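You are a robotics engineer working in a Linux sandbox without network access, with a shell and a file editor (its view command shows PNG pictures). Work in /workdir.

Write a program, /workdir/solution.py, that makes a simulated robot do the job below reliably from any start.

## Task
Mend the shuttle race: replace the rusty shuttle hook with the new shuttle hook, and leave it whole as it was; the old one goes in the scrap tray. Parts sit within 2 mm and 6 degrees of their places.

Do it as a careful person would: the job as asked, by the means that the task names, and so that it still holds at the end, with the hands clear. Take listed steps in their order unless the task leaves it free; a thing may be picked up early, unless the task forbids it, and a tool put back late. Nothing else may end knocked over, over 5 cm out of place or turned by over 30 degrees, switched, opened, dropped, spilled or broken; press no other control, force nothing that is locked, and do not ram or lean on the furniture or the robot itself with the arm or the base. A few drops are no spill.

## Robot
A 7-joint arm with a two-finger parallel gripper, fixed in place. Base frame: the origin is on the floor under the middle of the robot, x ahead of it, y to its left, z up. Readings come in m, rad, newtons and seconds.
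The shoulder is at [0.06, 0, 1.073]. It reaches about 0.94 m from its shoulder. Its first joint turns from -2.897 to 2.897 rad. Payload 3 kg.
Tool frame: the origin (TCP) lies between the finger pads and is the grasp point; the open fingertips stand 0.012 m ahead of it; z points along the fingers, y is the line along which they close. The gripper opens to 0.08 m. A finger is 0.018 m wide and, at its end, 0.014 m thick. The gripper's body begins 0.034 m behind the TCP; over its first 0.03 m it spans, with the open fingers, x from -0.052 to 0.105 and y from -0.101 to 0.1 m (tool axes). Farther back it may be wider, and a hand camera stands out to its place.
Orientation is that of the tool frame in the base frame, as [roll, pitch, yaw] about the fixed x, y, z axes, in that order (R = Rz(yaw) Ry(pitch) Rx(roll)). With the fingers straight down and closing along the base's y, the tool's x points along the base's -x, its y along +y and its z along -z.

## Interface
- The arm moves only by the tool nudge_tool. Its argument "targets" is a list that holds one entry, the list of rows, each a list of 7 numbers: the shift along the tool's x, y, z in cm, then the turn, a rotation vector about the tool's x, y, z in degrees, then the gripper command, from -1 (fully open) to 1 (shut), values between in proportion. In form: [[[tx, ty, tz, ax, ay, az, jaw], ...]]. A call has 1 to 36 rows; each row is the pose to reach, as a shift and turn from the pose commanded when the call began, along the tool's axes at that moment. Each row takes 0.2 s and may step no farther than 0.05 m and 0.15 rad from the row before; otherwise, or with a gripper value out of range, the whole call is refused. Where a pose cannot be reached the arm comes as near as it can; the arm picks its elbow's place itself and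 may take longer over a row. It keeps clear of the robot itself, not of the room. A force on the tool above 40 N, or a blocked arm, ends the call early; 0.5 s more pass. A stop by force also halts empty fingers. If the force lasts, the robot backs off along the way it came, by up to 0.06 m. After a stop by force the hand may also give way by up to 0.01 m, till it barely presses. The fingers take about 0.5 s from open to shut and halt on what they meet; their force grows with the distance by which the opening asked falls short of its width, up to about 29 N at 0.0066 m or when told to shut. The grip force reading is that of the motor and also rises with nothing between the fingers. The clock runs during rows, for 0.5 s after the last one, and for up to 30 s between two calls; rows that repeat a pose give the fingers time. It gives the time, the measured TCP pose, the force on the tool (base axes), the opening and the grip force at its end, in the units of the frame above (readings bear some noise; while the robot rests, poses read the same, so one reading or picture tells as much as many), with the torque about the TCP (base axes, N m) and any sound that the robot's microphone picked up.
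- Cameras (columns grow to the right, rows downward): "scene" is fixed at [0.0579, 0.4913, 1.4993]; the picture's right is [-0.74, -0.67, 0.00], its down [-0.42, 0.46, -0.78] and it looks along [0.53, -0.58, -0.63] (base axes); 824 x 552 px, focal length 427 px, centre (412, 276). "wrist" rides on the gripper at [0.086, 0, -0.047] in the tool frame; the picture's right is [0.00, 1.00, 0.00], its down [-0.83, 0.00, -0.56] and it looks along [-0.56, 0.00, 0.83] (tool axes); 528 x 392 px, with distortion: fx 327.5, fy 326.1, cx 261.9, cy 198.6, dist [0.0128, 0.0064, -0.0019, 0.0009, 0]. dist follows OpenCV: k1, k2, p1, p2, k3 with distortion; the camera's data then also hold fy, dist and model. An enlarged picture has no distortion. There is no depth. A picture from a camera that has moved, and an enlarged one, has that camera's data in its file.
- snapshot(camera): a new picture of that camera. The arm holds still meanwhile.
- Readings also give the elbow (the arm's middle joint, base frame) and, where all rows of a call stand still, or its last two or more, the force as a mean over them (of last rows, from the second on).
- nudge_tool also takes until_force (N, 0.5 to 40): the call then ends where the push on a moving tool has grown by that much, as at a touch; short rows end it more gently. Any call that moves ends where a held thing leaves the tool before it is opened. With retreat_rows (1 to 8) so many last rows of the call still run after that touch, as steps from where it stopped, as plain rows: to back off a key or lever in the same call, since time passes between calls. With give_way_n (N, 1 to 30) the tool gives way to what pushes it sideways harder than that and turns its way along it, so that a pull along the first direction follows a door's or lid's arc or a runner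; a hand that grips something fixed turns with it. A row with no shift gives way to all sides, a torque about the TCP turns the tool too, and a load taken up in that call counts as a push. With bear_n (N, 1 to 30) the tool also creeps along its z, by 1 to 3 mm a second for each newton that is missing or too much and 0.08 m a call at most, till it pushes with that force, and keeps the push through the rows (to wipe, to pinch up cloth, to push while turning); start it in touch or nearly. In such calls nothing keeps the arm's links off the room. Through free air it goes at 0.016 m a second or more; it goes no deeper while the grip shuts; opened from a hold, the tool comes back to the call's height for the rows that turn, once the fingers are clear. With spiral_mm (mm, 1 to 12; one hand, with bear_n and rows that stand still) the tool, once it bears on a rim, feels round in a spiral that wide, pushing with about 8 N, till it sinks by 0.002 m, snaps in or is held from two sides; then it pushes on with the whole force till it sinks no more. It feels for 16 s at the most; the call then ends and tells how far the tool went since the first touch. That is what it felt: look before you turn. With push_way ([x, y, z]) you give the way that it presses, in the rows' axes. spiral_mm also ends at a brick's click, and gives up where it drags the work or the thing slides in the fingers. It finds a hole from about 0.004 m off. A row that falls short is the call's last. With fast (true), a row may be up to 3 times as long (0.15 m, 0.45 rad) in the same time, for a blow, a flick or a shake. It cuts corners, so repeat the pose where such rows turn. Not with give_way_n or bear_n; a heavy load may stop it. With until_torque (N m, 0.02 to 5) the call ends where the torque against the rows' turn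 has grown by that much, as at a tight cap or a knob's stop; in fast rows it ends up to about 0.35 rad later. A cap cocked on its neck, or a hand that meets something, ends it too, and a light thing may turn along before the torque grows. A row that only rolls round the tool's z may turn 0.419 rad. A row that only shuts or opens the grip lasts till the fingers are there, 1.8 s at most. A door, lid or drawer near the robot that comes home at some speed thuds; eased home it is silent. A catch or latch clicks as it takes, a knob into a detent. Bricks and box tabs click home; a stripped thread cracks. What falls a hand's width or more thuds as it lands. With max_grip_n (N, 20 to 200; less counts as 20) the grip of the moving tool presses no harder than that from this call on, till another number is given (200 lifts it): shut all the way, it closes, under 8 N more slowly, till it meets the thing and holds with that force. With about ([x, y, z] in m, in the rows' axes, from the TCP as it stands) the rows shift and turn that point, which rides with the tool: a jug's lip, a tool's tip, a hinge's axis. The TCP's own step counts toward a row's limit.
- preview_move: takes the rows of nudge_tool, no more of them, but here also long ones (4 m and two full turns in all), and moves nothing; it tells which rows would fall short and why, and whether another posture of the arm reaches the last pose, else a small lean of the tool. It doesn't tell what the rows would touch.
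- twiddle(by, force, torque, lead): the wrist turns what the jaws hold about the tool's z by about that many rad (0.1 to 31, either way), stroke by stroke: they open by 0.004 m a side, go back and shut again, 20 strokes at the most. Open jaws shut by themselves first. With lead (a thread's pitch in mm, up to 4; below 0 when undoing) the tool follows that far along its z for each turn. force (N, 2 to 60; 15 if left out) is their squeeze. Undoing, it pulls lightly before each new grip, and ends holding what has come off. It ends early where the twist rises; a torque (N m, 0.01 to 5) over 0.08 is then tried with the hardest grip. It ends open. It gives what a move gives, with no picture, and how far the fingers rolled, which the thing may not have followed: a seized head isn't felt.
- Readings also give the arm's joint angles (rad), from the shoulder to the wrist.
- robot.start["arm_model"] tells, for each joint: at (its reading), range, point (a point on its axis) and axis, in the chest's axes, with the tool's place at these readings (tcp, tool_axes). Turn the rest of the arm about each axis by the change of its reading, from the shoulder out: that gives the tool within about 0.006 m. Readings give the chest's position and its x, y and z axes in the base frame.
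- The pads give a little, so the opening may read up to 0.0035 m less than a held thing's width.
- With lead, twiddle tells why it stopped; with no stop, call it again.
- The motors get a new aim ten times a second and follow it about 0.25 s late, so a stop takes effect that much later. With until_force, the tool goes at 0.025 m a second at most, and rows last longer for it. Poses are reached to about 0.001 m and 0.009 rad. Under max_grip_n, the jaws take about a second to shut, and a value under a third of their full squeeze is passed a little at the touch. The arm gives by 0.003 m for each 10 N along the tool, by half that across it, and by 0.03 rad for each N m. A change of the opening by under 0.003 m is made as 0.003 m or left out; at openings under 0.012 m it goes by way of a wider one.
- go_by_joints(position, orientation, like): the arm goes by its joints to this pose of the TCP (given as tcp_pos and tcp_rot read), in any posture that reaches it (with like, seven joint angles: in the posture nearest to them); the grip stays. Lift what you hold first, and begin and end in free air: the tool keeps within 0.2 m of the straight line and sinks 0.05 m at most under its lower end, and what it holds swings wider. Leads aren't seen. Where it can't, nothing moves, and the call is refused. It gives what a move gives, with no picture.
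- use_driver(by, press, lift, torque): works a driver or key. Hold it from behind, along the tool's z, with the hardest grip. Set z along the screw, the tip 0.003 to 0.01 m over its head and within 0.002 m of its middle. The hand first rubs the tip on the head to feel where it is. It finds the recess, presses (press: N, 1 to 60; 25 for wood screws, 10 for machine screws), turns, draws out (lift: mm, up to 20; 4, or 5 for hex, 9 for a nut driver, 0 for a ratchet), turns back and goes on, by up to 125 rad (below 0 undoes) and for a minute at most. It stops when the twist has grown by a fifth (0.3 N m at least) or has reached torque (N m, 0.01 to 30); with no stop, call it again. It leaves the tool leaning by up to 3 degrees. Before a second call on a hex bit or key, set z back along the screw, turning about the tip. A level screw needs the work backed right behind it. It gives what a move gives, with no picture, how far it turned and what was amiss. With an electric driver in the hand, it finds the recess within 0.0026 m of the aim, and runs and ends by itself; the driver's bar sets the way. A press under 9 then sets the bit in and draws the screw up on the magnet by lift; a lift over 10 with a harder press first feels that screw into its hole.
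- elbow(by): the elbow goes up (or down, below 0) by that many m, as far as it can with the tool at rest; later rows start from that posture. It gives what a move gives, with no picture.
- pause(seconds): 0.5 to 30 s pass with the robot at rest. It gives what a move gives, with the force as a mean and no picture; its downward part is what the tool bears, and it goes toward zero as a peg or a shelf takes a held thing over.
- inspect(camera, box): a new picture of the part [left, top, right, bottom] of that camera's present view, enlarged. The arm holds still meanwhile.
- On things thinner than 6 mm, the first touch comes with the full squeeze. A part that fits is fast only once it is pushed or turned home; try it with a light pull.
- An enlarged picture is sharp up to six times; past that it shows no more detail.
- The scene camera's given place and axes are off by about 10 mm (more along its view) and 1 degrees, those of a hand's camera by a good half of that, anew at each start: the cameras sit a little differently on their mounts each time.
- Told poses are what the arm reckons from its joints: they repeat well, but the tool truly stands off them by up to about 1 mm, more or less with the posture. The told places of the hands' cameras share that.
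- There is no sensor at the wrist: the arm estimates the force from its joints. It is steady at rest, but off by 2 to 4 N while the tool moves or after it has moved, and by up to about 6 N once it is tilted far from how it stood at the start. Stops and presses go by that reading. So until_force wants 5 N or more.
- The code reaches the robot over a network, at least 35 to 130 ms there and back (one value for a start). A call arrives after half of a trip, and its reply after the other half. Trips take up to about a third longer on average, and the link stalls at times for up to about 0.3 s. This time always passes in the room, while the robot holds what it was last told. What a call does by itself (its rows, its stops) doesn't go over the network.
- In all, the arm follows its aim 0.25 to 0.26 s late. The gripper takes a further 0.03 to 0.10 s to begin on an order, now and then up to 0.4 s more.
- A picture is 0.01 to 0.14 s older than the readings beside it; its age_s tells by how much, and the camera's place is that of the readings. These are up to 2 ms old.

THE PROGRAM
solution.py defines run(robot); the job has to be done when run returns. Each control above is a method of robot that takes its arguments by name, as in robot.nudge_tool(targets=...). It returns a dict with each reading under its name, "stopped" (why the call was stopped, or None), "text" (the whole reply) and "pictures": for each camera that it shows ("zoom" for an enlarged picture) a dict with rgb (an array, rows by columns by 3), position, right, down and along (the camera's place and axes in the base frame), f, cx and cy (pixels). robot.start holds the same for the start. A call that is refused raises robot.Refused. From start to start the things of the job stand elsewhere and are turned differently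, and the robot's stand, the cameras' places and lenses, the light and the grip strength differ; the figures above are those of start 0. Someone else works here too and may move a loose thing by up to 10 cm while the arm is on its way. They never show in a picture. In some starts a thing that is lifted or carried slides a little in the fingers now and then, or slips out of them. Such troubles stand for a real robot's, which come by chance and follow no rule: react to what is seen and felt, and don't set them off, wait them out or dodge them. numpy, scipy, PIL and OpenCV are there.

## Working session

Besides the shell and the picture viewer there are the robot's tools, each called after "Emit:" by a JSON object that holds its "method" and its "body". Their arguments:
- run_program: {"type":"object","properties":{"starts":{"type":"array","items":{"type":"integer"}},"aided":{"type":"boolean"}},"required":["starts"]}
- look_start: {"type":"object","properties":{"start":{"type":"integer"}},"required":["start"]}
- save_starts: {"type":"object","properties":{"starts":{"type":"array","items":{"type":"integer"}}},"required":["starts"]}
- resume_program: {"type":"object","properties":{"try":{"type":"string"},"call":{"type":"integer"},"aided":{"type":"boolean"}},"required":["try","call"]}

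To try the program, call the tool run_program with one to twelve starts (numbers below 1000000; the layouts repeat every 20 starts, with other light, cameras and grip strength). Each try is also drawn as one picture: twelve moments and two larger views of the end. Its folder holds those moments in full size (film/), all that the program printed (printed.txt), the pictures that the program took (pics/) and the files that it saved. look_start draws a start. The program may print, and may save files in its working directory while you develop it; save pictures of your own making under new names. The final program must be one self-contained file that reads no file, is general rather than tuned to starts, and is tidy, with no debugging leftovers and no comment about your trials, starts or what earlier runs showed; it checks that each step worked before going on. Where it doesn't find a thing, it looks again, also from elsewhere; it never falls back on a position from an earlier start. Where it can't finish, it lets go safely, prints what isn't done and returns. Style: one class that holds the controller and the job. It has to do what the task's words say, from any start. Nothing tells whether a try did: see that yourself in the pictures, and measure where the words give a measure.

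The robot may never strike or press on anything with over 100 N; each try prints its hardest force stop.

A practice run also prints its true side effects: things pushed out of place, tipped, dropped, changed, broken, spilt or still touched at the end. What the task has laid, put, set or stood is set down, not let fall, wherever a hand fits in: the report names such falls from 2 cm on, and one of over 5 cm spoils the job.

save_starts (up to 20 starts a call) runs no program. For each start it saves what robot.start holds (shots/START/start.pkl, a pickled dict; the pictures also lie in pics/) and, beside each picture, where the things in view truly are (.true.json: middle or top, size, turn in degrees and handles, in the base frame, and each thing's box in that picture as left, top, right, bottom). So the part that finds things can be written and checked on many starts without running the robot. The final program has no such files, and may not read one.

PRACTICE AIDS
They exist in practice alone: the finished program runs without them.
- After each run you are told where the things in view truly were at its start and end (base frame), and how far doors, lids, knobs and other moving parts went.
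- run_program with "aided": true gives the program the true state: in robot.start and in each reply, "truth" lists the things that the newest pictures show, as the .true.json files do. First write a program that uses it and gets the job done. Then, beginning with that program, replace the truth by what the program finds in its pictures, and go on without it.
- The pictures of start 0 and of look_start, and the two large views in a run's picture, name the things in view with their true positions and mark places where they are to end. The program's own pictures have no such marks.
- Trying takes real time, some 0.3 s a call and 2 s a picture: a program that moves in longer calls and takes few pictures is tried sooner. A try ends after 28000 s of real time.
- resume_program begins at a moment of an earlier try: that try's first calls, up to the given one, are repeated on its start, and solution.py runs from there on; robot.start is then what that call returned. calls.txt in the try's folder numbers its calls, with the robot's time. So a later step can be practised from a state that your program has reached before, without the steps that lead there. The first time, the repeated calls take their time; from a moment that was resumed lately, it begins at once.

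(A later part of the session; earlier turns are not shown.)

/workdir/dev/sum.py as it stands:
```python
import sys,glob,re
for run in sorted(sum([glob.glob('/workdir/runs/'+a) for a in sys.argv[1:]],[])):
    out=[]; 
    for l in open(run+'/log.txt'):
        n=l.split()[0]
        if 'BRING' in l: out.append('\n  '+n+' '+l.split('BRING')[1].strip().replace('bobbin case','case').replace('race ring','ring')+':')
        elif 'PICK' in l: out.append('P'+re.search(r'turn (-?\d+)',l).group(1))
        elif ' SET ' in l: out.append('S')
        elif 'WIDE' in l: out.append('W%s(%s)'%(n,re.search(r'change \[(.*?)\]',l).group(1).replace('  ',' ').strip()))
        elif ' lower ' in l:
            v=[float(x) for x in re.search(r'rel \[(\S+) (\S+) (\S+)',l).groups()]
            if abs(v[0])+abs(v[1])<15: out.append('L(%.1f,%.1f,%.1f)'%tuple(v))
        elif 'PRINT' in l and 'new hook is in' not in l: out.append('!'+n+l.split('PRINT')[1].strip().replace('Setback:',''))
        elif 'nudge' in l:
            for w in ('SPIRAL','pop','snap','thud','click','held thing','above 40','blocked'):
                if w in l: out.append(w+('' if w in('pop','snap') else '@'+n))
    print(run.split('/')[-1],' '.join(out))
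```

Emit:
{"method": "run_program", "body": {"starts": [280,300,320,282,302,229,230,231,232,233,234,236], "aided": true}}

```text
start 280: the program ran to its end; ended at 320 s after 244 calls; force stops 0; side effects: none; picture: runs/056_start280/film.png
truly, at the start (base frame, m): race block middle [0.713, 0.443, 0.804], turned 73.0 degrees; new shuttle hook middle [0.785, 0.524, 0.784], turned 152.0 degrees; race ring middle [0.713, 0.443, 0.816], turned 73.0 degrees; bobbin case middle [0.701, 0.446, 0.823], turned 73.0 degrees; race scrap top [0.636, 0.325, 0.781], turned -72.0 degrees
truly, at the end (base frame, m): race block middle [0.713, 0.443, 0.804], turned 74.0 degrees; new shuttle hook middle [0.709, 0.444, 0.82], turned 75.0 degrees; race ring middle [0.713, 0.443, 0.816], turned 74.0 degrees; bobbin case middle [0.701, 0.447, 0.823], turned 73.0 degrees; rusty shuttle hook middle [0.628, 0.325, 0.788], turned 74.0 degrees; race scrap top [0.636, 0.325, 0.781], turned -73.0 degrees; scrap tray middle [0.636, 0.325, 0.787], turned -73.0 degrees; thread spool middle [0.502, 0.511, 0.809], turned -133.0 degrees; thread spool middle [0.536, 0.544, 0.809], turned 179.0 degrees; thread spool middle [0.434, 0.511, 0.809], turned -54.0 degrees; thread spool middle [0.468, 0.544, 0.809], turned 144.0 degrees; thread spool middle [0.57, 0.578, 0.809], turned -27.0 degrees; thread spool middle [0.502, 0.578, 0.809], turned -172.0 degrees; spool rack middle [0.502, 0.544, 0.798], turned -135.0 degrees; thread spool middle [0.536, 0.612, 0.809], turned 90.0 degrees; lid middle [0.35, 0.59, 0.844], turned -135.0 degrees
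The new hook is in, the race is whole again and the rusty hook lies in the scrap tray.
calls 244 pics 62 robot s 320 real s 380

start 300: the program ran to its end; ended at 371 s after 269 calls; force stops 0; side effects: none; picture: runs/056_start300/film.png
truly, at the start (base frame, m): race block middle [0.713, 0.443, 0.804], turned 73.0 degrees; new shuttle hook middle [0.785, 0.524, 0.784], turned 152.0 degrees; race ring middle [0.713, 0.443, 0.816], turned 73.0 degrees; bobbin case middle [0.701, 0.446, 0.823], turned 73.0 degrees; race scrap top [0.636, 0.325, 0.781], turned -72.0 degrees; lid middle [0.35, 0.59, 0.844], turned -135.0 degrees; thread spool middle [0.434, 0.511, 0.809], turned -54.0 degrees; small jar middle [0.35, 0.59, 0.811], turned -135.0 degrees; thread spool middle [0.468, 0.544, 0.809], turned 144.0 degrees; thread spool middle [0.502, 0.511, 0.809], turned -133.0 degrees; thread spool middle [0.502, 0.578, 0.809], turned -172.0 degrees; thread spool middle [0.536, 0.544, 0.809], turned 179.0 degrees; button middle [0.42, 0.623, 0.777], turned -132.0 degrees; spool rack middle [0.502, 0.544, 0.798], turned -135.0 degrees; button middle [0.395, 0.649, 0.777], turned -85.0 degrees; button middle [0.445, 0.646, 0.777], turned -121.0 degrees
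truly, at the end (base frame, m): race block middle [0.714, 0.442, 0.804], turned 74.0 degrees; new shuttle hook middle [0.71, 0.443, 0.82], turned 75.0 degrees; race ring middle [0.714, 0.442, 0.816], turned 70.0 degrees; bobbin case middle [0.702, 0.445, 0.823], turned 73.0 degrees; rusty shuttle hook middle [0.629, 0.323, 0.788], turned 74.0 degrees; race scrap top [0.636, 0.323, 0.781], turned -73.0 degrees; scrap tray middle [0.636, 0.323, 0.787], turned -73.0 degrees; thread spool middle [0.502, 0.511, 0.809], turned -133.0 degrees; thread spool middle [0.536, 0.544, 0.809], turned 179.0 degrees; thread spool middle [0.434, 0.511, 0.809], turned -54.0 degrees; thread spool middle [0.468, 0.544, 0.809], turned 144.0 degrees; thread spool middle [0.57, 0.578, 0.809], turned -27.0 degrees; thread spool middle [0.502, 0.578, 0.809], turned -172.0 degrees; spool rack middle [0.502, 0.544, 0.798], turned -135.0 degrees; thread spool middle [0.536, 0.612, 0.809], turned 90.0 degrees; lid middle [0.35, 0.59, 0.844], turned -135.0 degrees
The new hook is in, the race is whole again and the rusty hook lies in the scrap tray.
calls 269 pics 66 robot s 371 real s 441

start 320: the program ran to its end; ended at 331 s after 235 calls; force stops 0; side effects: none; picture: runs/056_start320/film.png
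truly, at the start (base frame, m): race block middle [0.713, 0.443, 0.804], turned 74.0 degrees; new shuttle hook middle [0.785, 0.524, 0.784], turned 152.0 degrees; race ring middle [0.713, 0.443, 0.816], turned 74.0 degrees; bobbin case middle [0.701, 0.446, 0.823], turned 74.0 degrees; rusty shuttle hook middle [0.709, 0.444, 0.82], turned 74.0 degrees; race scrap top [0.636, 0.325, 0.781], turned -72.0 degrees
truly, at the end (base frame, m): race block middle [0.713, 0.442, 0.804], turned 74.0 degrees; new shuttle hook middle [0.709, 0.443, 0.82], turned 75.0 degrees; race ring middle [0.713, 0.442, 0.816], turned 73.0 degrees; bobbin case middle [0.701, 0.446, 0.823], turned 74.0 degrees; rusty shuttle hook middle [0.629, 0.325, 0.788], turned 74.0 degrees; race scrap top [0.636, 0.325, 0.781], turned -72.0 degrees; scrap tray middle [0.636, 0.325, 0.787], turned -72.0 degrees; thread spool middle [0.502, 0.511, 0.809], turned -133.0 degrees; thread spool middle [0.536, 0.545, 0.809], turned 179.0 degrees; thread spool middle [0.434, 0.511, 0.809], turned -54.0 degrees; thread spool middle [0.468, 0.545, 0.809], turned 144.0 degrees; thread spool middle [0.57, 0.579, 0.809], turned -27.0 degrees; thread spool middle [0.502, 0.579, 0.809], turned -172.0 degrees; spool rack middle [0.502, 0.545, 0.798], turned -135.0 degrees; thread spool middle [0.536, 0.612, 0.809], turned 90.0 degrees; button middle [0.42, 0.623, 0.777], turned -132.0 degrees
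The new hook is in, the race is whole again and the rusty hook lies in the scrap tray.
calls 235 pics 57 robot s 331 real s 409

start 282: the program ran to its end; ended at 262 s after 211 calls; force stops 0; side effects: none; picture: runs/056_start282/film.png
truly, at the start (base frame, m): race block middle [0.023, 0.701, 0.804], turned 99.0 degrees; new shuttle hook middle [0.018, 0.822, 0.784], turned -125.0 degrees; race ring middle [0.023, 0.701, 0.816], turned 99.0 degrees; bobbin case middle [0.011, 0.699, 0.823], turned 99.0 degrees; race scrap top [0.069, 0.567, 0.781], turned 148.0 degrees; scrap tray middle [0.069, 0.567, 0.787], turned 148.0 degrees; thread spool middle [-0.106, 0.616, 0.809], turned -88.0 degrees; thread spool middle [-0.154, 0.568, 0.809], turned -9.0 degrees; thread spool middle [-0.154, 0.616, 0.809], turned -171.0 degrees; thread spool middle [-0.106, 0.664, 0.809], turned -136.0 degrees; spool rack middle [-0.13, 0.64, 0.798], turned -90.0 degrees; thread spool middle [-0.154, 0.664, 0.809], turned -127.0 degrees
truly, at the end (base frame, m): race block middle [0.023, 0.701, 0.804], turned 99.0 degrees; new shuttle hook middle [0.019, 0.7, 0.82], turned 101.0 degrees; race ring middle [0.023, 0.701, 0.816], turned 99.0 degrees; bobbin case middle [0.011, 0.699, 0.823], turned 100.0 degrees; rusty shuttle hook middle [0.063, 0.563, 0.788], turned 100.0 degrees; race scrap top [0.069, 0.567, 0.781], turned 148.0 degrees; scrap tray middle [0.069, 0.567, 0.787], turned 148.0 degrees; thread spool middle [-0.106, 0.616, 0.809], turned -88.0 degrees; thread spool middle [-0.106, 0.664, 0.809], turned -136.0 degrees; thread spool middle [-0.106, 0.712, 0.809], turned 18.0 degrees; thread spool middle [-0.154, 0.568, 0.809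], turned -9.0 degrees; thread spool middle [-0.154, 0.616, 0.809], turned -171.0 degrees; thread spool middle [-0.154, 0.664, 0.809], turned -127.0 degrees; spool rack middle [-0.13, 0.64, 0.798], turned -90.0 degrees; thread spool middle [-0.154, 0.712, 0.809], turned 135.0 degrees; lid middle [-0.27, 0.565, 0.844], turned -90.0 degrees
The new hook is in, the race is whole again and the rusty hook lies in the scrap tray.
calls 211 pics 53 robot s 262 real s 350

start 302: the program ran to its end; ended at 267 s after 212 calls; force stops 0; side effects: none; picture: runs/056_start302/film.png
truly, at the start (base frame, m): race block middle [0.023, 0.701, 0.804], turned 99.0 degrees; new shuttle hook middle [0.018, 0.822, 0.784], turned -125.0 degrees; race ring middle [0.023, 0.701, 0.816], turned 99.0 degrees; bobbin case middle [0.011, 0.699, 0.823], turned 99.0 degrees; rusty shuttle hook middle [0.019, 0.7, 0.82], turned 99.0 degrees; race scrap top [0.069, 0.567, 0.781], turned 148.0 degrees; lid middle [-0.27, 0.565, 0.844], turned -90.0 degrees; thread spool middle [-0.154, 0.568, 0.809], turned -9.0 degrees; thread spool middle [-0.154, 0.616, 0.809], turned -171.0 degrees; thread spool middle [-0.106, 0.616, 0.809], turned -88.0 degrees; small jar middle [-0.27, 0.565, 0.811], turned -90.0 degrees; thread spool middle [-0.154, 0.664, 0.809], turned -127.0 degrees; thread spool middle [-0.106, 0.664, 0.809], turned -136.0 degrees; spool rack middle [-0.13, 0.64, 0.798], turned -90.0 degrees; thread spool middle [-0.154, 0.712, 0.809], turned 135.0 degrees; thread spool middle [-0.106, 0.712, 0.809], turned 18.0 degrees
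truly, at the end (base frame, m): race block middle [0.023, 0.701, 0.804], turned 99.0 degrees; new shuttle hook middle [0.019, 0.7, 0.82], turned 101.0 degrees; race ring middle [0.023, 0.701, 0.816], turned 100.0 degrees; bobbin case middle [0.011, 0.699, 0.823], turned 99.0 degrees; rusty shuttle hook middle [0.063, 0.562, 0.788], turned 101.0 degrees; race scrap top [0.069, 0.567, 0.781], turned 148.0 degrees; scrap tray middle [0.069, 0.567, 0.787], turned 148.0 degrees; thread spool middle [-0.106, 0.616, 0.809], turned -88.0 degrees; thread spool middle [-0.106, 0.664, 0.809], turned -136.0 degrees; thread spool middle [-0.154, 0.568, 0.809], turned -9.0 degrees; thread spool middle [-0.154, 0.616, 0.809], turned -171.0 degrees; thread spool middle [-0.106, 0.712, 0.809], turned 18.0 degrees; thread spool middle [-0.154, 0.664, 0.809], turned -127.0 degrees; spool rack middle [-0.13, 0.64, 0.798], turned -90.0 degrees; thread spool middle [-0.154, 0.712, 0.809], turned 135.0 degrees; small jar middle [-0.27, 0.565, 0.811], turned -90.0 degrees
The new hook is in, the race is whole again and the rusty hook lies in the scrap tray.
calls 212 pics 54 robot s 267 real s 340

start 229: the program ran to its end; ended at 303 s after 213 calls; force stops 0; side effects: none; picture: runs/056_start229/film.png
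truly, at the start (base frame, m): race block middle [0.179, 0.781, 0.804], turned 111.0 degrees; new shuttle hook middle [0.213, 0.649, 0.784], turned 177.0 degrees; race ring middle [0.179, 0.781, 0.816], turned 111.0 degrees; bobbin case middle [0.168, 0.776, 0.823], turned 111.0 degrees; rusty shuttle hook middle [0.176, 0.779, 0.82], turned 111.0 degrees; race scrap top [0.11, 0.583, 0.781], turned 90.0 degrees
truly, at the end (base frame, m): race block middle [0.179, 0.781, 0.804], turned 111.0 degrees; new shuttle hook middle [0.176, 0.779, 0.82], turned 111.0 degrees; race ring middle [0.179, 0.781, 0.816], turned 113.0 degrees; bobbin case middle [0.168, 0.776, 0.823], turned 111.0 degrees; rusty shuttle hook middle [0.104, 0.581, 0.788], turned 112.0 degrees; race scrap top [0.11, 0.583, 0.781], turned 90.0 degrees; scrap tray middle [0.11, 0.583, 0.787], turned 90.0 degrees; thread spool middle [-0.006, 0.616, 0.809], turned -88.0 degrees; thread spool middle [-0.006, 0.664, 0.809], turned -136.0 degrees; thread spool middle [-0.006, 0.712, 0.809], turned 18.0 degrees; thread spool middle [-0.054, 0.568, 0.809], turned -9.0 degrees; thread spool middle [-0.054, 0.616, 0.809], turned -171.0 degrees; thread spool middle [-0.054, 0.664, 0.809], turned -127.0 degrees; spool rack middle [-0.03, 0.64, 0.798], turned -90.0 degrees; thread spool middle [-0.054, 0.712, 0.809], turned 135.0 degrees; tailor's chalk middle [-0.019, 0.83, 0.778], turned -70.0 degrees
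Setback: the race ring did not lift off.
Setback: the race ring slipped out of the fingers.
The new hook is in, the race is whole again and the rusty hook lies in the scrap tray.
calls 213 pics 54 robot s 303 real s 347

start 230: the program ran to its end; ended at 302 s after 221 calls; force stops 0; side effects: none; picture: runs/056_start230/film.png
truly, at the start (base frame, m): race block middle [0.118, 0.777, 0.804], turned 128.0 degrees; new shuttle hook middle [0.16, 0.593, 0.784], turned -98.0 degrees; race ring middle [0.118, 0.777, 0.816], turned 128.0 degrees; bobbin case middle [0.108, 0.769, 0.823], turned 128.0 degrees; rusty shuttle hook middle [0.115, 0.774, 0.82], turned 128.0 degrees; race scrap top [0.06, 0.583, 0.781], turned 90.0 degrees; scrap tray middle [0.06, 0.583, 0.787], turned 90.0 degrees; thread spool middle [-0.056, 0.616, 0.809], turned -88.0 degrees; thread spool middle [-0.104, 0.568, 0.809], turned -9.0 degrees; thread spool middle [-0.056, 0.664, 0.809], turned -136.0 degrees; thread spool middle [-0.104, 0.616, 0.809], turned -171.0 degrees; thread spool middle [-0.104, 0.664, 0.809], turned -127.0 degrees; spool rack middle [-0.08, 0.64, 0.798], turned -90.0 degrees; thread spool middle [-0.056, 0.712, 0.809], turned 18.0 degrees; lid middle [-0.22, 0.565, 0.844], turned -90.0 degrees; thread spool middle [-0.104, 0.712, 0.809], turned 135.0 degrees
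truly, at the end (base frame, m): race block middle [0.118, 0.777, 0.804], turned 128.0 degrees; new shuttle hook middle [0.115, 0.774, 0.82], turned 128.0 degrees; race ring middle [0.118, 0.777, 0.816], turned 162.0 degrees; bobbin case middle [0.109, 0.769, 0.823], turned 128.0 degrees; rusty shuttle hook middle [0.056, 0.577, 0.788], turned 129.0 degrees; race scrap top [0.06, 0.583, 0.781], turned 90.0 degrees; scrap tray middle [0.06, 0.583, 0.787], turned 90.0 degrees; thread spool middle [-0.056, 0.616, 0.809], turned -88.0 degrees; thread spool middle [-0.056, 0.664, 0.809], turned -136.0 degrees; thread spool middle [-0.104, 0.568, 0.809], turned -9.0 degrees; thread spool middle [-0.104, 0.616, 0.809], turned -171.0 degrees; thread spool middle [-0.056, 0.712, 0.809], turned 18.0 degrees; thread spool middle [-0.104, 0.664, 0.809], turned -127.0 degrees; spool rack middle [-0.08, 0.64, 0.798], turned -90.0 degrees; thread spool middle [-0.104, 0.712, 0.809], turned 135.0 degrees; lid middle [-0.22, 0.565, 0.844], turned -90.0 degrees
Setback: the race ring slipped out of the fingers.
The new hook is in, the race is whole again and the rusty hook lies in the scrap tray.
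calls 221 pics 59 robot s 302 real s 372

start 231: the program ran to its end; ended at 274 s after 204 calls; force stops 0; side effects: none; picture: runs/056_start231/film.png
truly, at the start (base frame, m): race block middle [0.118, 0.701, 0.804], turned 93.0 degrees; new shuttle hook middle [0.253, 0.655, 0.784], turned -87.0 degrees; race ring middle [0.118, 0.701, 0.816], turned 93.0 degrees; bobbin case middle [0.106, 0.7, 0.823], turned 93.0 degrees; rusty shuttle hook middle [0.114, 0.7, 0.82], turned 93.0 degrees; race scrap top [0.151, 0.547, 0.781], turned -31.0 degrees; scrap tray middle [0.151, 0.547, 0.787], turned -31.0 degrees
truly, at the end (base frame, m): race block middle [0.118, 0.701, 0.804], turned 93.0 degrees; new shuttle hook middle [0.114, 0.7, 0.82], turned 93.0 degrees; race ring middle [0.118, 0.701, 0.816], turned 93.0 degrees; bobbin case middle [0.106, 0.7, 0.823], turned 93.0 degrees; rusty shuttle hook middle [0.147, 0.545, 0.788], turned 93.0 degrees; race scrap top [0.151, 0.547, 0.781], turned -31.0 degrees; scrap tray middle [0.151, 0.547, 0.787], turned -31.0 degrees; thread spool middle [-0.006, 0.566, 0.809], turned -88.0 degrees; thread spool middle [-0.006, 0.614, 0.809], turned -136.0 degrees; thread spool middle [-0.054, 0.518, 0.809], turned -9.0 degrees; thread spool middle [-0.054, 0.566, 0.809], turned -171.0 degrees; thread spool middle [-0.006, 0.662, 0.809], turned 18.0 degrees; thread spool middle [-0.054, 0.614, 0.809], turned -127.0 degrees; spool rack middle [-0.03, 0.59, 0.798], turned -90.0 degrees; thread spool middle [-0.054, 0.662, 0.809], turned 135.0 degrees; button middle [-0.144, 0.587, 0.777], turned -87.0 degrees
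The new hook is in, the race is whole again and the rusty hook lies in the scrap tray.
calls 204 pics 52 robot s 274 real s 359

start 232: the program ran to its end; ended at 281 s after 219 calls; force stops 0; side effects: none; picture: runs/056_start232/film.png
truly, at the start (base frame, m): race block middle [0.199, 0.78, 0.804], turned 82.0 degrees; new shuttle hook middle [0.212, 0.616, 0.784], turned 93.0 degrees; race ring middle [0.199, 0.78, 0.816], turned 82.0 degrees; bobbin case middle [0.187, 0.782, 0.823], turned 82.0 degrees; rusty shuttle hook middle [0.195, 0.78, 0.82], turned 82.0 degrees; race scrap top [0.09, 0.653, 0.781], turned -80.0 degrees; lid middle [-0.17, 0.565, 0.844], turned -90.0 degrees; small jar middle [-0.17, 0.565, 0.811], turned -90.0 degrees; thread spool middle [-0.054, 0.568, 0.809], turned -9.0 degrees; thread spool middle [-0.054, 0.616, 0.809], turned -171.0 degrees; button middle [-0.18, 0.638, 0.777], turned -40.0 degrees; button middle [-0.144, 0.637, 0.777], turned -87.0 degrees; button middle [-0.182, 0.675, 0.777], turned -67.0 degrees; thread spool middle [-0.054, 0.664, 0.809], turned -127.0 degrees; button middle [-0.142, 0.671, 0.777], turned -76.0 degrees; thread spool middle [-0.006, 0.616, 0.809], turned -88.0 degrees
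truly, at the end (base frame, m): race block middle [0.199, 0.779, 0.804], turned 82.0 degrees; new shuttle hook middle [0.195, 0.78, 0.82], turned 82.0 degrees; race ring middle [0.199, 0.779, 0.816], turned 82.0 degrees; bobbin case middle [0.187, 0.781, 0.823], turned 82.0 degrees; rusty shuttle hook middle [0.086, 0.655, 0.788], turned 82.0 degrees; race scrap top [0.09, 0.653, 0.781], turned -80.0 degrees; scrap tray middle [0.09, 0.653, 0.787], turned -80.0 degrees; thread spool middle [-0.006, 0.616, 0.809], turned -88.0 degrees; thread spool middle [-0.006, 0.664, 0.809], turned -136.0 degrees; thread spool middle [-0.054, 0.568, 0.809], turned -9.0 degrees; thread spool middle [-0.054, 0.616, 0.809], turned -171.0 degrees; thread spool middle [-0.006, 0.712, 0.809], turned 18.0 degrees; thread spool middle [-0.054, 0.664, 0.809], turned -127.0 degrees; spool rack middle [-0.03, 0.64, 0.798], turned -90.0 degrees; thread spool middle [-0.054, 0.712, 0.809], turned 135.0 degrees; small jar middle [-0.17, 0.565, 0.811], turned -90.0 degrees
Setback: the race ring does not come off.
The new hook is in, the race is whole again and the rusty hook lies in the scrap tray.
calls 219 pics 57 robot s 281 real s 369

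start 233: the program ran to its end; ended at 286 s after 206 calls; force stops 0; side effects: none; picture: runs/056_start233/film.png
truly, at the start (base frame, m): race block middle [0.16, 0.791, 0.804], turned 117.0 degrees; new shuttle hook middle [0.214, 0.6, 0.784], turned 69.0 degrees; race ring middle [0.16, 0.791, 0.816], turned 117.0 degrees; bobbin case middle [0.149, 0.785, 0.823], turned 117.0 degrees; race scrap top [0.121, 0.613, 0.781], turned 75.0 degrees; lid middle [-0.17, 0.565, 0.844], turned -90.0 degrees; small jar middle [-0.17, 0.565, 0.811], turned -90.0 degrees; thread spool middle [-0.054, 0.568, 0.809], turned -9.0 degrees; thread spool middle [-0.054, 0.616, 0.809], turned -171.0 degrees; button middle [-0.18, 0.638, 0.777], turned -40.0 degrees; thread spool middle [-0.054, 0.664, 0.809], turned -127.0 degrees; button middle [-0.144, 0.637, 0.777], turned -87.0 degrees; thread spool middle [-0.006, 0.616, 0.809], turned -88.0 degrees; button middle [-0.142, 0.671, 0.777], turned -76.0 degrees; button middle [-0.182, 0.675, 0.777], turned -67.0 degrees; thread spool middle [-0.006, 0.664, 0.809], turned -136.0 degrees
truly, at the end (base frame, m): race block middle [0.16, 0.791, 0.804], turned 117.0 degrees; new shuttle hook middle [0.156, 0.789, 0.82], turned 117.0 degrees; race ring middle [0.16, 0.791, 0.816], turned 117.0 degrees; bobbin case middle [0.149, 0.785, 0.823], turned 119.0 degrees; rusty shuttle hook middle [0.115, 0.607, 0.788], turned 118.0 degrees; race scrap top [0.121, 0.613, 0.781], turned 75.0 degrees; scrap tray middle [0.121, 0.613, 0.787], turned 75.0 degrees; thread spool middle [-0.006, 0.616, 0.809], turned -88.0 degrees; thread spool middle [-0.006, 0.664, 0.809], turned -136.0 degrees; thread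 spool middle [-0.054, 0.568, 0.809], turned -9.0 degrees; thread spool middle [-0.006, 0.712, 0.809], turned 18.0 degrees; thread spool middle [-0.054, 0.616, 0.809], turned -171.0 degrees; thread spool middle [-0.054, 0.664, 0.809], turned -127.0 degrees; spool rack middle [-0.03, 0.64, 0.798], turned -90.0 degrees; thread spool middle [-0.054, 0.712, 0.809], turned 135.0 degrees; lid middle [-0.17, 0.565, 0.844], turned -90.0 degrees
The new hook is in, the race is whole again and the rusty hook lies in the scrap tray.
calls 206 pics 52 robot s 286 real s 372

start 234: the program ran to its end; ended at 244 s after 195 calls; force stops 0; side effects: none; picture: runs/056_start234/film.png
truly, at the start (base frame, m): race block middle [0.132, 0.75, 0.804], turned 76.0 degrees; new shuttle hook middle [0.176, 0.637, 0.784], turned 123.0 degrees; race ring middle [0.132, 0.75, 0.816], turned 76.0 degrees; bobbin case middle [0.12, 0.753, 0.823], turned 76.0 degrees; rusty shuttle hook middle [0.128, 0.751, 0.82], turned 76.0 degrees; race scrap top [0.044, 0.604, 0.781], turned -4.0 degrees; thread spool middle [-0.104, 0.518, 0.809], turned -9.0 degrees; lid middle [-0.22, 0.515, 0.844], turned -90.0 degrees; thread spool middle [-0.056, 0.566, 0.809], turned -88.0 degrees; thread spool middle [-0.104, 0.566, 0.809], turned -171.0 degrees; small jar middle [-0.22, 0.515, 0.811], turned -90.0 degrees; thread spool middle [-0.056, 0.614, 0.809], turned -136.0 degrees; thread spool middle [-0.104, 0.614, 0.809], turned -127.0 degrees; spool rack middle [-0.08, 0.59, 0.798], turned -90.0 degrees; scrap tray middle [0.044, 0.604, 0.787], turned -4.0 degrees; thread spool middle [-0.056, 0.662, 0.809], turned 18.0 degrees
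truly, at the end (base frame, m): race block middle [0.132, 0.749, 0.804], turned 76.0 degrees; new shuttle hook middle [0.127, 0.75, 0.82], turned 77.0 degrees; race ring middle [0.132, 0.749, 0.816], turned 76.0 degrees; bobbin case middle [0.12, 0.752, 0.823], turned 76.0 degrees; rusty shuttle hook middle [0.04, 0.606, 0.788], turned 65.0 degrees; race scrap top [0.044, 0.604, 0.781], turned -4.0 degrees; scrap tray middle [0.044, 0.604, 0.787], turned -4.0 degrees; thread spool middle [-0.056, 0.566, 0.809], turned -88.0 degrees; thread spool middle [-0.056, 0.614, 0.809], turned -136.0 degrees; thread spool middle [-0.056, 0.662, 0.809], turned 18.0 degrees; thread spool middle [-0.104, 0.518, 0.809], turned -9.0 degrees; thread spool middle [-0.104, 0.566, 0.809], turned -171.0 degrees; thread spool middle [-0.104, 0.614, 0.809], turned -127.0 degrees; spool rack middle [-0.08, 0.59, 0.798], turned -90.0 degrees; thread spool middle [-0.104, 0.662, 0.809], turned 135.0 degrees; tailor's chalk middle [-0.069, 0.78, 0.778], turned -70.0 degrees
The new hook is in, the race is whole again and the rusty hook lies in the scrap tray.
calls 195 pics 48 robot s 244 real s 322

start 236: the program ran to its end; ended at 303 s after 239 calls; force stops 0; side effects: none; picture: runs/056_start236/film.png
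truly, at the start (base frame, m): race block middle [0.165, 0.777, 0.804], turned 83.0 degrees; new shuttle hook middle [0.07, 0.716, 0.784], turned 24.0 degrees; race ring middle [0.165, 0.777, 0.816], turned 83.0 degrees; bobbin case middle [0.153, 0.778, 0.823], turned 83.0 degrees; rusty shuttle hook middle [0.161, 0.777, 0.82], turned 83.0 degrees; race scrap top [0.115, 0.612, 0.781], turned -166.0 degrees; lid middle [-0.17, 0.615, 0.844], turned -90.0 degrees; thread spool middle [-0.054, 0.618, 0.809], turned -9.0 degrees; small jar middle [-0.17, 0.615, 0.811], turned -90.0 degrees; thread spool middle [-0.054, 0.666, 0.809], turned -171.0 degrees; thread spool middle [-0.006, 0.666, 0.809], turned -88.0 degrees; thread spool middle [-0.054, 0.714, 0.809], turned -127.0 degrees; button middle [-0.144, 0.687, 0.777], turned -87.0 degrees; button middle [-0.18, 0.688, 0.777], turned -40.0 degrees; thread spool middle [-0.006, 0.714, 0.809], turned -136.0 degrees; spool rack middle [-0.03, 0.69, 0.798], turned -90.0 degrees
truly, at the end (base frame, m): race block middle [0.165, 0.777, 0.804], turned 83.0 degrees; new shuttle hook middle [0.161, 0.777, 0.82], turned 83.0 degrees; race ring middle [0.165, 0.777, 0.816], turned 83.0 degrees; bobbin case middle [0.153, 0.778, 0.823], turned 84.0 degrees; rusty shuttle hook middle [0.108, 0.613, 0.788], turned 72.0 degrees; race scrap top [0.115, 0.612, 0.781], turned -166.0 degrees; scrap tray middle [0.115, 0.612, 0.787], turned -166.0 degrees; thread spool middle [-0.006, 0.666, 0.809], turned -88.0 degrees; thread spool middle [-0.006, 0.714, 0.809], turned -136.0 degrees; thread spool middle [-0.054, 0.618, 0.809], turned -9.0 degrees; thread spool middle [-0.054, 0.666, 0.809], turned -171.0 degrees; thread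 spool middle [-0.006, 0.762, 0.809], turned 18.0 degrees; thread spool middle [-0.054, 0.714, 0.809], turned -127.0 degrees; spool rack middle [-0.03, 0.69, 0.798], turned -90.0 degrees; thread spool middle [-0.054, 0.762, 0.809], turned 135.0 degrees; button middle [-0.144, 0.687, 0.777], turned -87.0 degrees
Setback: the fingers missed the bobbin case.
The new hook is in, the race is whole again and the rusty hook lies in the scrap tray.
calls 239 pics 64 robot s 303 real s 388
```

```bash
cd /workdir; python3 dev/sum.py '056*' | cut -c1-220; grep -c SLIDE runs/056*/log.txt
```

```text
056_start229 
  23 case mat: P12 pop S 
  41 bobbin mat: P18 S 
  60 ring mat: P30 pop S 
  79 rusty hook tray: P-0 S 
  99 new hook race: P-0 L(-0.1,-0.7,-0.0) 
  117 ring race: P30 held thing@126 !126 the race ring did not lift off. !127 the race ring slipped out of the fingers. P-150 L(0.2,-0.2,1.0) snap 
  160 bobbin race: P36 L(-0.0,0.5,0.1) 
  187 case race: P12 L(0.4,0.3,1.0) snap
056_start230 
  23 case mat: P-12 pop S 
  42 bobbin mat: P-18 S 
  60 ring mat: P-30 pop held thing@70 !70 the race ring slipped out of the fingers. P-25 S 
  99 rusty hook tray: P-0 S 
  119 new hook race: P-0 L(0.1,-1.0,-0.1) 
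  144 ring race: P30 L(0.5,-0.3,1.0) snap 
  168 bobbin race: P-18 L(-0.3,-0.1,0.0) 
  191 case race: P-12 L(0.2,-0.1,0.8) snap
056_start231 
  23 case mat: P-12 pop S 
  43 bobbin mat: P-18 S 
  63 ring mat: P-30 pop S 
  82 rusty hook tray: P-0 S 
  102 new hook race: P-0 L(0.4,-0.8,0.3) 
  126 ring race: P-30 L(0.3,-0.2,1.2) snap 
  155 bobbin race: P-18 L(-0.1,0.4,0.1) 
  175 case race: P-12 L(0.2,0.6,0.7) snap
056_start232 
  23 case mat: P-12 pop S 
  42 bobbin mat: P-18 S 
  60 ring mat: P-30 pop snap !75 the race ring does not come off. P30 pop S 
  99 rusty hook tray: P-0 S 
  118 new hook race: P0 L(0.1,-0.2,3.7) L(-0.4,-0.7,0.4) 
  146 ring race: P30 L(0.2,0.2,1.5) snap 
  175 bobbin race: P-18 L(0.7,-0.2,0.4) 
  194 case race: P-12 L(0.5,0.4,1.2) snap
056_start233 
  25 case mat: P12 pop S 
  44 bobbin mat: P18 S 
  62 ring mat: P30 pop S 
  81 rusty hook tray: P10 S 
  103 new hook race: P10 L(0.3,-0.5,-0.2) 
  127 ring race: P30 L(0.0,-0.5,1.5) snap 
  152 bobbin race: P18 L(-0.1,-0.4,-0.2) 
  176 case race: P12 L(0.1,-0.2,1.2) snap
056_start234 
  23 case mat: P-12 pop S 
  44 bobbin mat: P-18 S 
  65 ring mat: P-30 pop S 
  84 rusty hook tray: P-10 W96(-0.14 0.04 0.04) S 
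  104 new hook race: P-10 L(-0.1,-0.7,0.4) 
  122 ring race: P-30 L(0.2,0.1,1.4) snap 
  147 bobbin race: P-18 L(0.2,-0.3,0.3) 
  166 case race: P-12 L(0.2,0.0,1.0) snap
056_start236 
  23 case mat: P-12 pop W34(1.73 0.11 3.29) S 
  41 bobbin mat: P-18 S 
  59 ring mat: P-30 pop S 
  77 rusty hook tray: P-0 W89(0. 0. 0.) S 
  97 new hook race: P50 L(-0.1,-1.0,3.7) W120(-1.57 -0.02 0.25) L(0.2,-0.9,5.0) S P20 L(0.3,-0.7,-0.5) 
  155 ring race: P-30 L(0.3,-0.0,1.2) snap 
  183 bobbin race: P-18 L(0.1,-0.3,-0.0) 
  201 case race: P-12 !208 the fingers missed the bobbin case. P12 L(0.4,0.1,1.1) snap
056_start280 
  23 case mat: P-12 pop S 
  42 bobbin mat: P-18 S 
  61 ring mat: P-30 pop S 
  81 rusty hook tray: P-0 S 
  101 new hook race: P-48 S P20 L(-0.0,-0.4,-0.4) 
  173 ring race: P30 L(0.2,0.1,1.0) snap 
  201 bobbin race: P-18 L(-0.1,0.1,-0.1) 
  219 case race: P-12 L(0.1,-0.2,1.4) snap
056_start282 
  23 case mat: P-12 pop S 
  42 bobbin mat: P-18 S 
  61 ring mat: P-30 pop S 
  81 rusty hook tray: P-0 S 
  101 new hook race: P-52 S P-30 L(0.3,-0.7,-0.4) 
  140 ring race: P-30 L(0.4,0.1,1.4) snap 
  165 bobbin race: P-18 L(-0.1,-0.0,-0.3) 
  183 case race: P-12 L(0.2,0.4,1.2) snap
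056_start300 
  23 case mat: P-12 pop S 
  42 bobbin mat: P-18 S 
  61 ring mat: P-30 pop S 
  82 rusty hook tray: P-0 S 
  102 new hook race: P-34 S P170 L(0.0,-1.1,-0.6) P-0 L(-0.1,-0.1,0.2) 
  193 ring race: P-30 L(0.3,-0.1,1.1) snap 
  222 bobbin race: P-18 L(-0.2,0.1,-0.3) 
  243 case race: P-12 L(0.4,-0.1,0.9) snap
056_start302 
  23 case mat: P-12 pop S 
  42 bobbin mat: P-18 S 
  60 ring mat: P-30 pop S 
  78 rusty hook tray: P-0 S 
  97 new hook race: P-52 S P-40 W127(-0.1 -0.  0.04) L(-0.4,-0.5,3.9) W133(-0.23 -0.13 0.12) W135(-0.5  0.01 0.12) W137(-0.05 0.02 0.02) L(0.0,-0.4,-0.1) 
  142 ring race: P30 L(-0.2,-0.4,1.8) snap 
  167 bobbin race: P-18 L(0.5,-0.1,0.5) 
  186 case race: P-12 L(0.1,0.0,0.9) snap
056_start320 
  23 case mat: P-12 pop S 
  42 bobbin mat: P-18 S 
  60 ring mat: P-30 pop S 
  80 rusty hook tray: P-0 S 
  100 new hook race: P-47 S P-40 W147(0.  0.01 0.01) L(-0.2,-0.9,-0.1) 
  166 ring race: P-30 L(0.4,-0.2,0.9) snap 
  191 bobbin race: P-18 L(0.2,-0.0,0.0) 
  210 case race: P-12 L(0.4,-0.1,1.2) snap
runs/056_start229/log.txt:0
runs/056_start230/log.txt:0
runs/056_start231/log.txt:0
runs/056_start232/log.txt:0
runs/056_start233/log.txt:0
runs/056_start234/log.txt:0
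runs/056_start236/log.txt:0
runs/056_start280/log.txt:2
runs/056_start282/log.txt:0
runs/056_start300/log.txt:2
runs/056_start302/log.txt:0
runs/056_start320/log.txt:2
```

```bash
cd /workdir; awk '$1>=61 && $1<=92' runs/056_start232/log.txt | grep -v ' spot .* 240 \| 40 \[\| 55 \[\| 10 \[\| 15 \[' | cut -c1-210; echo; awk '$1>=97 && $1<=126' runs/056_start236/log.txt | cut -c1-210
```

```text
 61  73.6    nudge 4 [-80.48 -55.12  -7.1   -0.2    0.03  12.06   0.1 ]  -> [200.6 779.9 869.3] F [1.3, 0.0, 0.6] w 35.9  
 62  73.6   look [200.8 780.3 869.1 y-38.4 t0.3]
 62  73.6  spot 62 block 20 [200.3 779.8 776.7 y81.8 t0.0] m 0.78 rel [0.0 0.7 0.1 y-0.1 t0.1] TRUE [199.0 780.0 777.0 y82.0 t0]
 62  73.6  spot 62 race ring 20 [200.5 779.8 810.8 y81.8 t0.0] m 0.86 rel [0.0 -0.1 34.0 y0.0 t0.0] TRUE [199.0 780.0 811.0 y82.0 t0]
 62  73.6 PICK race ring [200.4 779.8 824.3 y-38.2 t0.0] turn -30 room 10.0 reach 14.0
 63  75.2    nudge 2 [ 0.    0.    0.    0.    0.    0.   -0.85]  -> [200.3 780.  869.4] F [1.2, -0.1, 0.7] w 73.8  
 64  76.3    nudge 2 [ 0.19  0.5  29.09  0.16  0.3  -0.18 -0.85]  -> [200.6 779.9 840.6] F [0.6, 0.2, 1.8] w 73.8  
 65  77.8    nudge 5 [-0.28  0.71 16.29 -0.08 -0.1  -0.06 -0.85] feel -> [199.9 779.2 823.8] F [0.0, 0.4, 0.9] w 73.8  
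 66  79.7    nudge 2 [0. 0. 0. 0. 0. 0. 1.]  -> [200.  779.3 824.1] F [-0.2, 0.3, 1.3] w 56.9  pop
 67  79.7   look [200.7 779.4 824.1 y-38.3 t0.1]
 67  79.7  hold 67  race ring grip [-0.01  0.01 13.33] change [0.41 0.01 0.01] [-0.    0.03 -0.  ] m 0.81 [200.7 779.4 810.8 y81.8 t0.0] TRUE [199.0 780.0 811.0 y82.0 t0]
 68  81.5    nudge 6 [-0.   -0.01 -8.5   0.    0.    0.    1.  ]  -> [200.  778.  824.4] F [0.1, -0.2, -14.3] w 56.7  snap
 69  82.6    nudge 3 [-0.03  0.    8.5   0.    0.    0.    1.  ]  -> [199.7 779.  824.2] F [-0.6, -3.7, 1.0] w 56.7  
 70  84.4    nudge 6 [ 0.02 -0.01 -8.5   0.    0.    0.    1.  ]  -> [199.5 778.5 827. ] F [0.0, 0.7, -15.1] w 56.7  
 71  85.5    nudge 3 [-0.02  0.    8.5   0.    0.    0.    1.  ]  -> [199.3 778.8 824.3] F [0.2, -4.1, -3.9] w 56.7  
 72  87.3    nudge 6 [ 0.   -0.01 -8.5   0.    0.    0.    1.  ]  -> [200.4 779.  827. ] F [-0.3, 0.9, -14.1] w 56.7  
 73  88.5    nudge 3 [-0.02  0.    8.5   0.    0.    0.    1.  ]  -> [200.  779.3 824.4] F [-1.5, -4.9, -4.7] w 56.7  
 74  89.9    nudge 2 [ 0.    0.    0.    0.    0.    0.   -0.85]  -> [200.1 779.5 824.9] F [0.3, 1.2, 2.0] w 73.6  
 75  91.4    nudge 5 [  0.    -0.16 -45.    -0.    -0.    -0.    -0.85]  -> [199.6 779.  868.6] F [0.2, 0.5, 0.9] w 73.6  
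 75  91.4 PRINT Setback: the race ring does not come off.
 75  91.4 RECOVER race ring
 76  93.0    nudge 5 [  0.    -0.07 -45.    -0.     0.     0.    -0.85]  -> [199.6 779.1 913.9] F [0.3, 1.4, 0.1] w 73.6  
 77  94.1    nudge 2 [ 0.  0.  0.  0.  0.  0. -1.]  -> [199.6 779.  913.8] F [0.4, 1.4, 0.1] w 79.8  
 78  96.9    nudge 11 [  82.15   52.59 -175.24   -0.19    0.11   60.9    -1.  ]  -> [ 231.9  687.4 1089. ] F [-0.6, 0.8, 0.7] w 79.8  
 79  96.9   look [232.1 688.0 1088.9 y-99.1 t0.2]
 80  99.5    nudge 7 [151.19 130.53   0.72   0.22  -0.05   0.11  -1.  ]  -> [  79.7  558.5 1089.3] F [0.5, 0.7, 1.3] w 79.8  
 81  99.5   look [79.8 559.0 1089.3 y-99.0 t0.3]
 82 106.0    nudge 21 [-236.47  -83.59  219.44    0.12   -0.31 -120.92   -1.  ]  -> [200.5 777.5 869.7] F [0.4, 0.5, 1.3] w 79.8  
 83 106.0   look [201.0 777.8 869.4 y21.7 t0.3]
 83 106.0  spot 83 block 20 [201.2 779.8 776.8 y81.9 t0.0] m 0.75 rel [0.9 -1.1 -0.0 y0.0 t0.0] TRUE [199.0 780.0 777.0 y82.0 t0]
 83 106.0  spot 83 race ring 20 [201.2 779.8 810.7 y82.0 t0.1] m 0.87 rel [-0.0 -0.0 33.9 y0.1 t0.1] TRUE [199.0 780.0 811.0 y82.0 t0]
 83 106.0 PICK race ring [201.2 779.8 824.2 y22.0 t0.1] turn 30 room 10.0 reach 14.1
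 84 107.6    nudge 2 [ 0.    0.    0.    0.    0.    0.   -0.85]  -> [200.5 777.4 869.6] F [0.2, 0.5, 1.1] w 73.6  
 85 108.6    nudge 2 [ 1.18 -1.8  29.26 -0.02  0.41 -0.36 -0.85]  -> [200.9 780.5 841.2] F [0.1, 0.5, 1.7] w 73.6  
 86 110.1    nudge 5 [-0.54  0.95 16.86 -0.09 -0.05  0.09 -0.85] feel -> [200.2 779.2 823.5] F [0.0, -0.5, 1.7] w 73.6  
 87 112.0    nudge 2 [0. 0. 0. 0. 0. 0. 1.]  -> [200.1 779.5 823.8] F [0.0, -0.8, 1.9] w 56.9  
 88 112.0   look [201.0 779.7 824.0 y22.1 t0.2]
 88 112.0  hold 88  race ring grip [ 0.17  0.03 12.88] change [-0.04  0.03 -0.4 ] [-0.    0.03  0.  ] m 0.83 [201.2 779.7 811.1 y82.0 t0.1] TRUE [200.0 780.0 811.0 y82.0 t0]
 89 113.8    nudge 6 [ 0.03  0.   -8.5   0.    0.    0.    1.  ]  -> [200.4 779.2 831.7] F [-0.2, 0.9, 0.7] w 56.7  pop
 90 115.2    nudge 4 [  0.06  -0.01 -19.86   0.     0.     0.     1.  ]  -> [200.4 779.3 852.2] F [-0.5, 1.4, -0.1] w 56.7  
 91 118.2    nudge 12 [-160.92  165.43   -0.11    0.02   -0.13  -44.99    1.  ]  -> [113.9 564.8 851.4] F [-0.3, 1.7, 1.3] w 56.7  
 92 118.2   look [114.6 565.7 851.8 y66.9 t0.3]
 92 118.2  hold 92  race ring grip [ 0.06  0.07 12.98] change [-0.11  0.04  0.1 ] [-0.    0.02 -0.  ] m 0.83 [114.8 565.7 838.8 y126.8 t0.3] TRUE [113.0 565.0 839.0 y127.0 t0]
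 92 118.2 SET race ring [114.0 566.0 776.8 y126.9 t0.0] room 10.3 reach 41.5

 97 117.0   look [114.5 611.4 861.3 y-15.8 t0.3]
 97 117.0  spot 97 rusty hook 20 [112.6 611.3 781.3 y79.9 t0.0] m 0.63  TRUE [112.0 611.7 781.0 y72.0 t0]
 97 117.0 BRING new hook race
 98 119.0    nudge 4 [-69.88 -83.87  -0.27  -0.3    0.14   1.46   0.55]  -> [ 70.2 711.9 862. ] F [0.2, -0.6, -0.6] w 17.7  
 99 119.0   look [69.6 711.3 861.6 y-17.2 t0.3]
 99 119.0  spot 99 new hook 20 [72.1 711.7 777.5 y23.7 t0.0] m 0.75  TRUE [71.7 712.2 777.0 y24.0 t0]
 99 119.0 PICK new hook [72.1 711.7 796.5 y-16.3 t0.0] turn 50 room 11.6 reach 92.1
100 121.0    nudge 4 [ 2.12 -1.31 49.09  0.25 -0.25 -0.92  0.55]  -> [ 72.6 711.5 812.6] F [-0.6, 1.2, 0.9] w 17.7  
101 122.5    nudge 5 [ 0.01 -0.38 16.13  0.08  0.15 -0.4   0.55] feel -> [ 73.5 711.9 796.4] F [-1.3, 2.0, 3.3] w 17.7  
102 124.1    nudge 2 [0. 0. 0. 0. 0. 0. 1.]  -> [ 73.5 711.9 796.6] F [-1.0, 2.2, 3.0] w 3.9  
103 124.1   look [73.0 712.1 796.5 y-16.2 t0.2]
103 124.1  hold 103  new hook grip [-0.33  0.04 18.94] change [ 0.28  0.04 -0.08] [-0.   -0.   -1.29] m 0.77 [72.6 712.2 777.5 y25.0 t0.0] TRUE [71.6 712.1 777.0 y23.0 t1]
104 126.1    nudge 6 [-0.03  0.02 -8.5   0.    0.    0.    1.  ]  -> [ 73.5 712.  805.3] F [-1.0, 0.8, -2.7] w 3.6  
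105 128.4    nudge 9 [  0.    -0.35 -52.72   0.     0.     0.     1.  ]  -> [ 73.6 712.  857.6] F [-0.6, 0.8, -1.4] w 3.6  
106 129.2    nudge 1 [-0.   -0.   -0.41 -0.   -0.    0.    1.  ]  -> [ 73.4 712.2 857.6] F [-0.6, 0.8, -1.2] w 3.6  
107 131.8    nudge 10 [ 71.55 -87.74   0.04  -0.54  -0.33 -58.36   1.  ]  -> [165.3 776.7 858.8] F [-0.9, -0.9, 0.9] w 3.6  
108 131.8   look [165.2 776.9 858.7 y42.0 t0.7]
108 131.8  hold 108  new hook grip [-0.3   0.03 18.95] change [ 0.03 -0.01  0.02] [-0.   -0.06  1.55] m 0.66 [165.0 776.5 839.8 y81.6 t0.6] TRUE [164.1 775.3 839.0 y81.0 t0]
108 131.8  spot 108 block 20 [165.6 777.1 777.3 y83.5 t0.0] m 0.71 rel [0.9 0.2 -0.3 y0.1 t0.0] TRUE [165.0 777.0 777.0 y83.0 t0]
109 133.6    nudge 4 [ 1.4   0.43 18.47  0.48  0.3  -1.9   1.  ] feel -> [167.5 777.4 840.1] F [-0.4, 0.6, -0.6] w 3.6  
110 133.6   look [167.0 777.6 839.8 y44.1 t0.4]
110 133.6  hold 110  new hook grip [-0.34  0.06 18.96] change [-0.05  0.03  0.01] [-0.    0.03  0.23] m 0.67 [166.7 777.4 820.8 y83.5 t0.5] TRUE [166.2 776.5 820.0 y83.0 t1]
111 134.4    nudge 1 [-0.37  0.01  0.    0.    0.    0.    1.  ]  -> [167.3 777.3 840. ] F [-0.3, 0.6, -0.6] w 3.6  
112 134.4   look [167.0 777.6 839.9 y44.1 t0.4]
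112 134.4  hold 112  new hook grip [-0.37  0.06 18.97] change [-0.03 -0.01  0.01] [-0.   -0.08  0.99] m 0.66 [166.7 777.4 821.0 y82.5 t0.5] TRUE [166.2 776.5 820.0 y83.0 t1]
113 135.3    nudge 1 [-0.36 -0.02  0.    0.    0.    0.    1.  ]  -> [166.9 776.4 840. ] F [0.1, 0.9, -0.3] w 3.6  
114 135.3   look [166.6 777.0 840.0 y44.1 t0.4]
114 135.3  hold 114  new hook grip [-0.34  0.03 19.01] change [ 0.03 -0.02  0.04] [-0.    0.14  0.14] m 0.67 [166.2 776.8 821.0 y82.4 t0.5] TRUE [165.2 775.5 820.0 y83.0 t1]
115 137.2    nudge 6 [0.01 0.06 8.69 0.   0.   0.   1.  ] feel -> [167.3 776.9 836.1] F [-0.5, 0.6, 0.9] w 3.6 stopped in row 6: the force on the tool changed by as much as was aske 
115 137.2  lower new hook False rel [-0.1 -1.0 3.7 y-1.1 t0.5]
116 139.0    nudge 6 [-0.02 -0.06 -8.5   0.    0.    0.    1.  ]  -> [166.8 776.5 844.6] F [0.6, 0.1, -1.9] w 3.6  
117 139.8    nudge 1 [  0.15  -1.01 -13.66  -0.46  -0.22  -1.06   1.  ]  -> [165.7 777.3 857.9] F [-0.8, 0.8, -1.0] w 3.6  
118 139.8   look [165.6 777.6 857.8 y45.2 t0.6]
118 139.8  hold 118  new hook grip [-0.44  0.02 19.37] change [-0.1  -0.01  0.36] [-0.    0.04  0.57] m 0.59 [165.2 777.0 838.5 y82.8 t0.4] TRUE [164.2 776.6 836.0 y84.0 t5]
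118 139.8  spot 118 block 20 [165.8 777.0 777.3 y83.6 t0.0] m 0.68 rel [-0.1 -0.2 -0.0 y0.1 t0.0] TRUE [165.0 777.0 777.0 y83.0 t0]
119 141.6    nudge 4 [ 0.92  0.95 17.17  0.18  0.3  -0.76  1.  ] feel -> [167.3 777.4 841.8] F [0.4, 1.9, 1.5] w 3.6  
120 141.6   look [166.6 777.5 841.7 y45.6 t0.2]
120 141.6  hold 120 WIDE 0.55 new hook grip [-2.01  0.   19.61] change [-1.57 -0.02  0.25] [-0.14 -5.25 -0.24] m 0.67 [165.2 776.1 822.1 y83.6 t5.0] TRUE [165.2 776.6 820.0 y84.0 t5]
121 142.7    nudge 1 [1.07 0.21 0.   0.   0.   0.   1.  ]  -> [167.5 777.9 841.7] F [0.6, 1.3, 1.2] w 3.6  
122 142.7   look [167.4 778.4 841.7 y45.6 t0.2]
122 142.7  hold 122  new hook grip [-1.99 -0.02 19.58] change [ 0.02 -0.02 -0.03] [-0.    0.01 -0.02] m 0.66 [166.0 776.9 822.1 y83.7 t5.0] TRUE [166.2 776.6 820.0 y84.0 t5]
123 143.6    nudge 1 [0.26 0.22 0.   0.   0.   0.   1.  ]  -> [168.5 778.4 840.9] F [-0.5, 1.4, 0.9] w 3.6  
124 143.6   look [168.2 778.5 840.8 y45.6 t0.2]
124 143.6  hold 124  new hook grip [-1.97  0.   19.56] change [ 0.03  0.03 -0.02] [-0.    0.02 -0.03] m 0.67 [166.8 777.1 821.3 y83.7 t5.0] TRUE [167.2 777.6 820.0 y84.0 t5]
125 145.4    nudge 6 [ 0.   -0.02  8.99  0.    0.    0.    1.  ] feel -> [168.4 778.4 837.9] F [-0.3, 0.3, 0.1] w 3.6 stopped in row 6: the force on the tool changed by as much as was aske 
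125 145.4  lower new hook False rel [0.2 -0.9 5.0 y0.2 t5.0]
126 147.2    nudge 6 [ 0.    0.03 -8.5   0.    0.    0.    1.  ]  -> [168.1 778.2 846.2] F [0.0, 0.8, -3.0] w 3.6  
```

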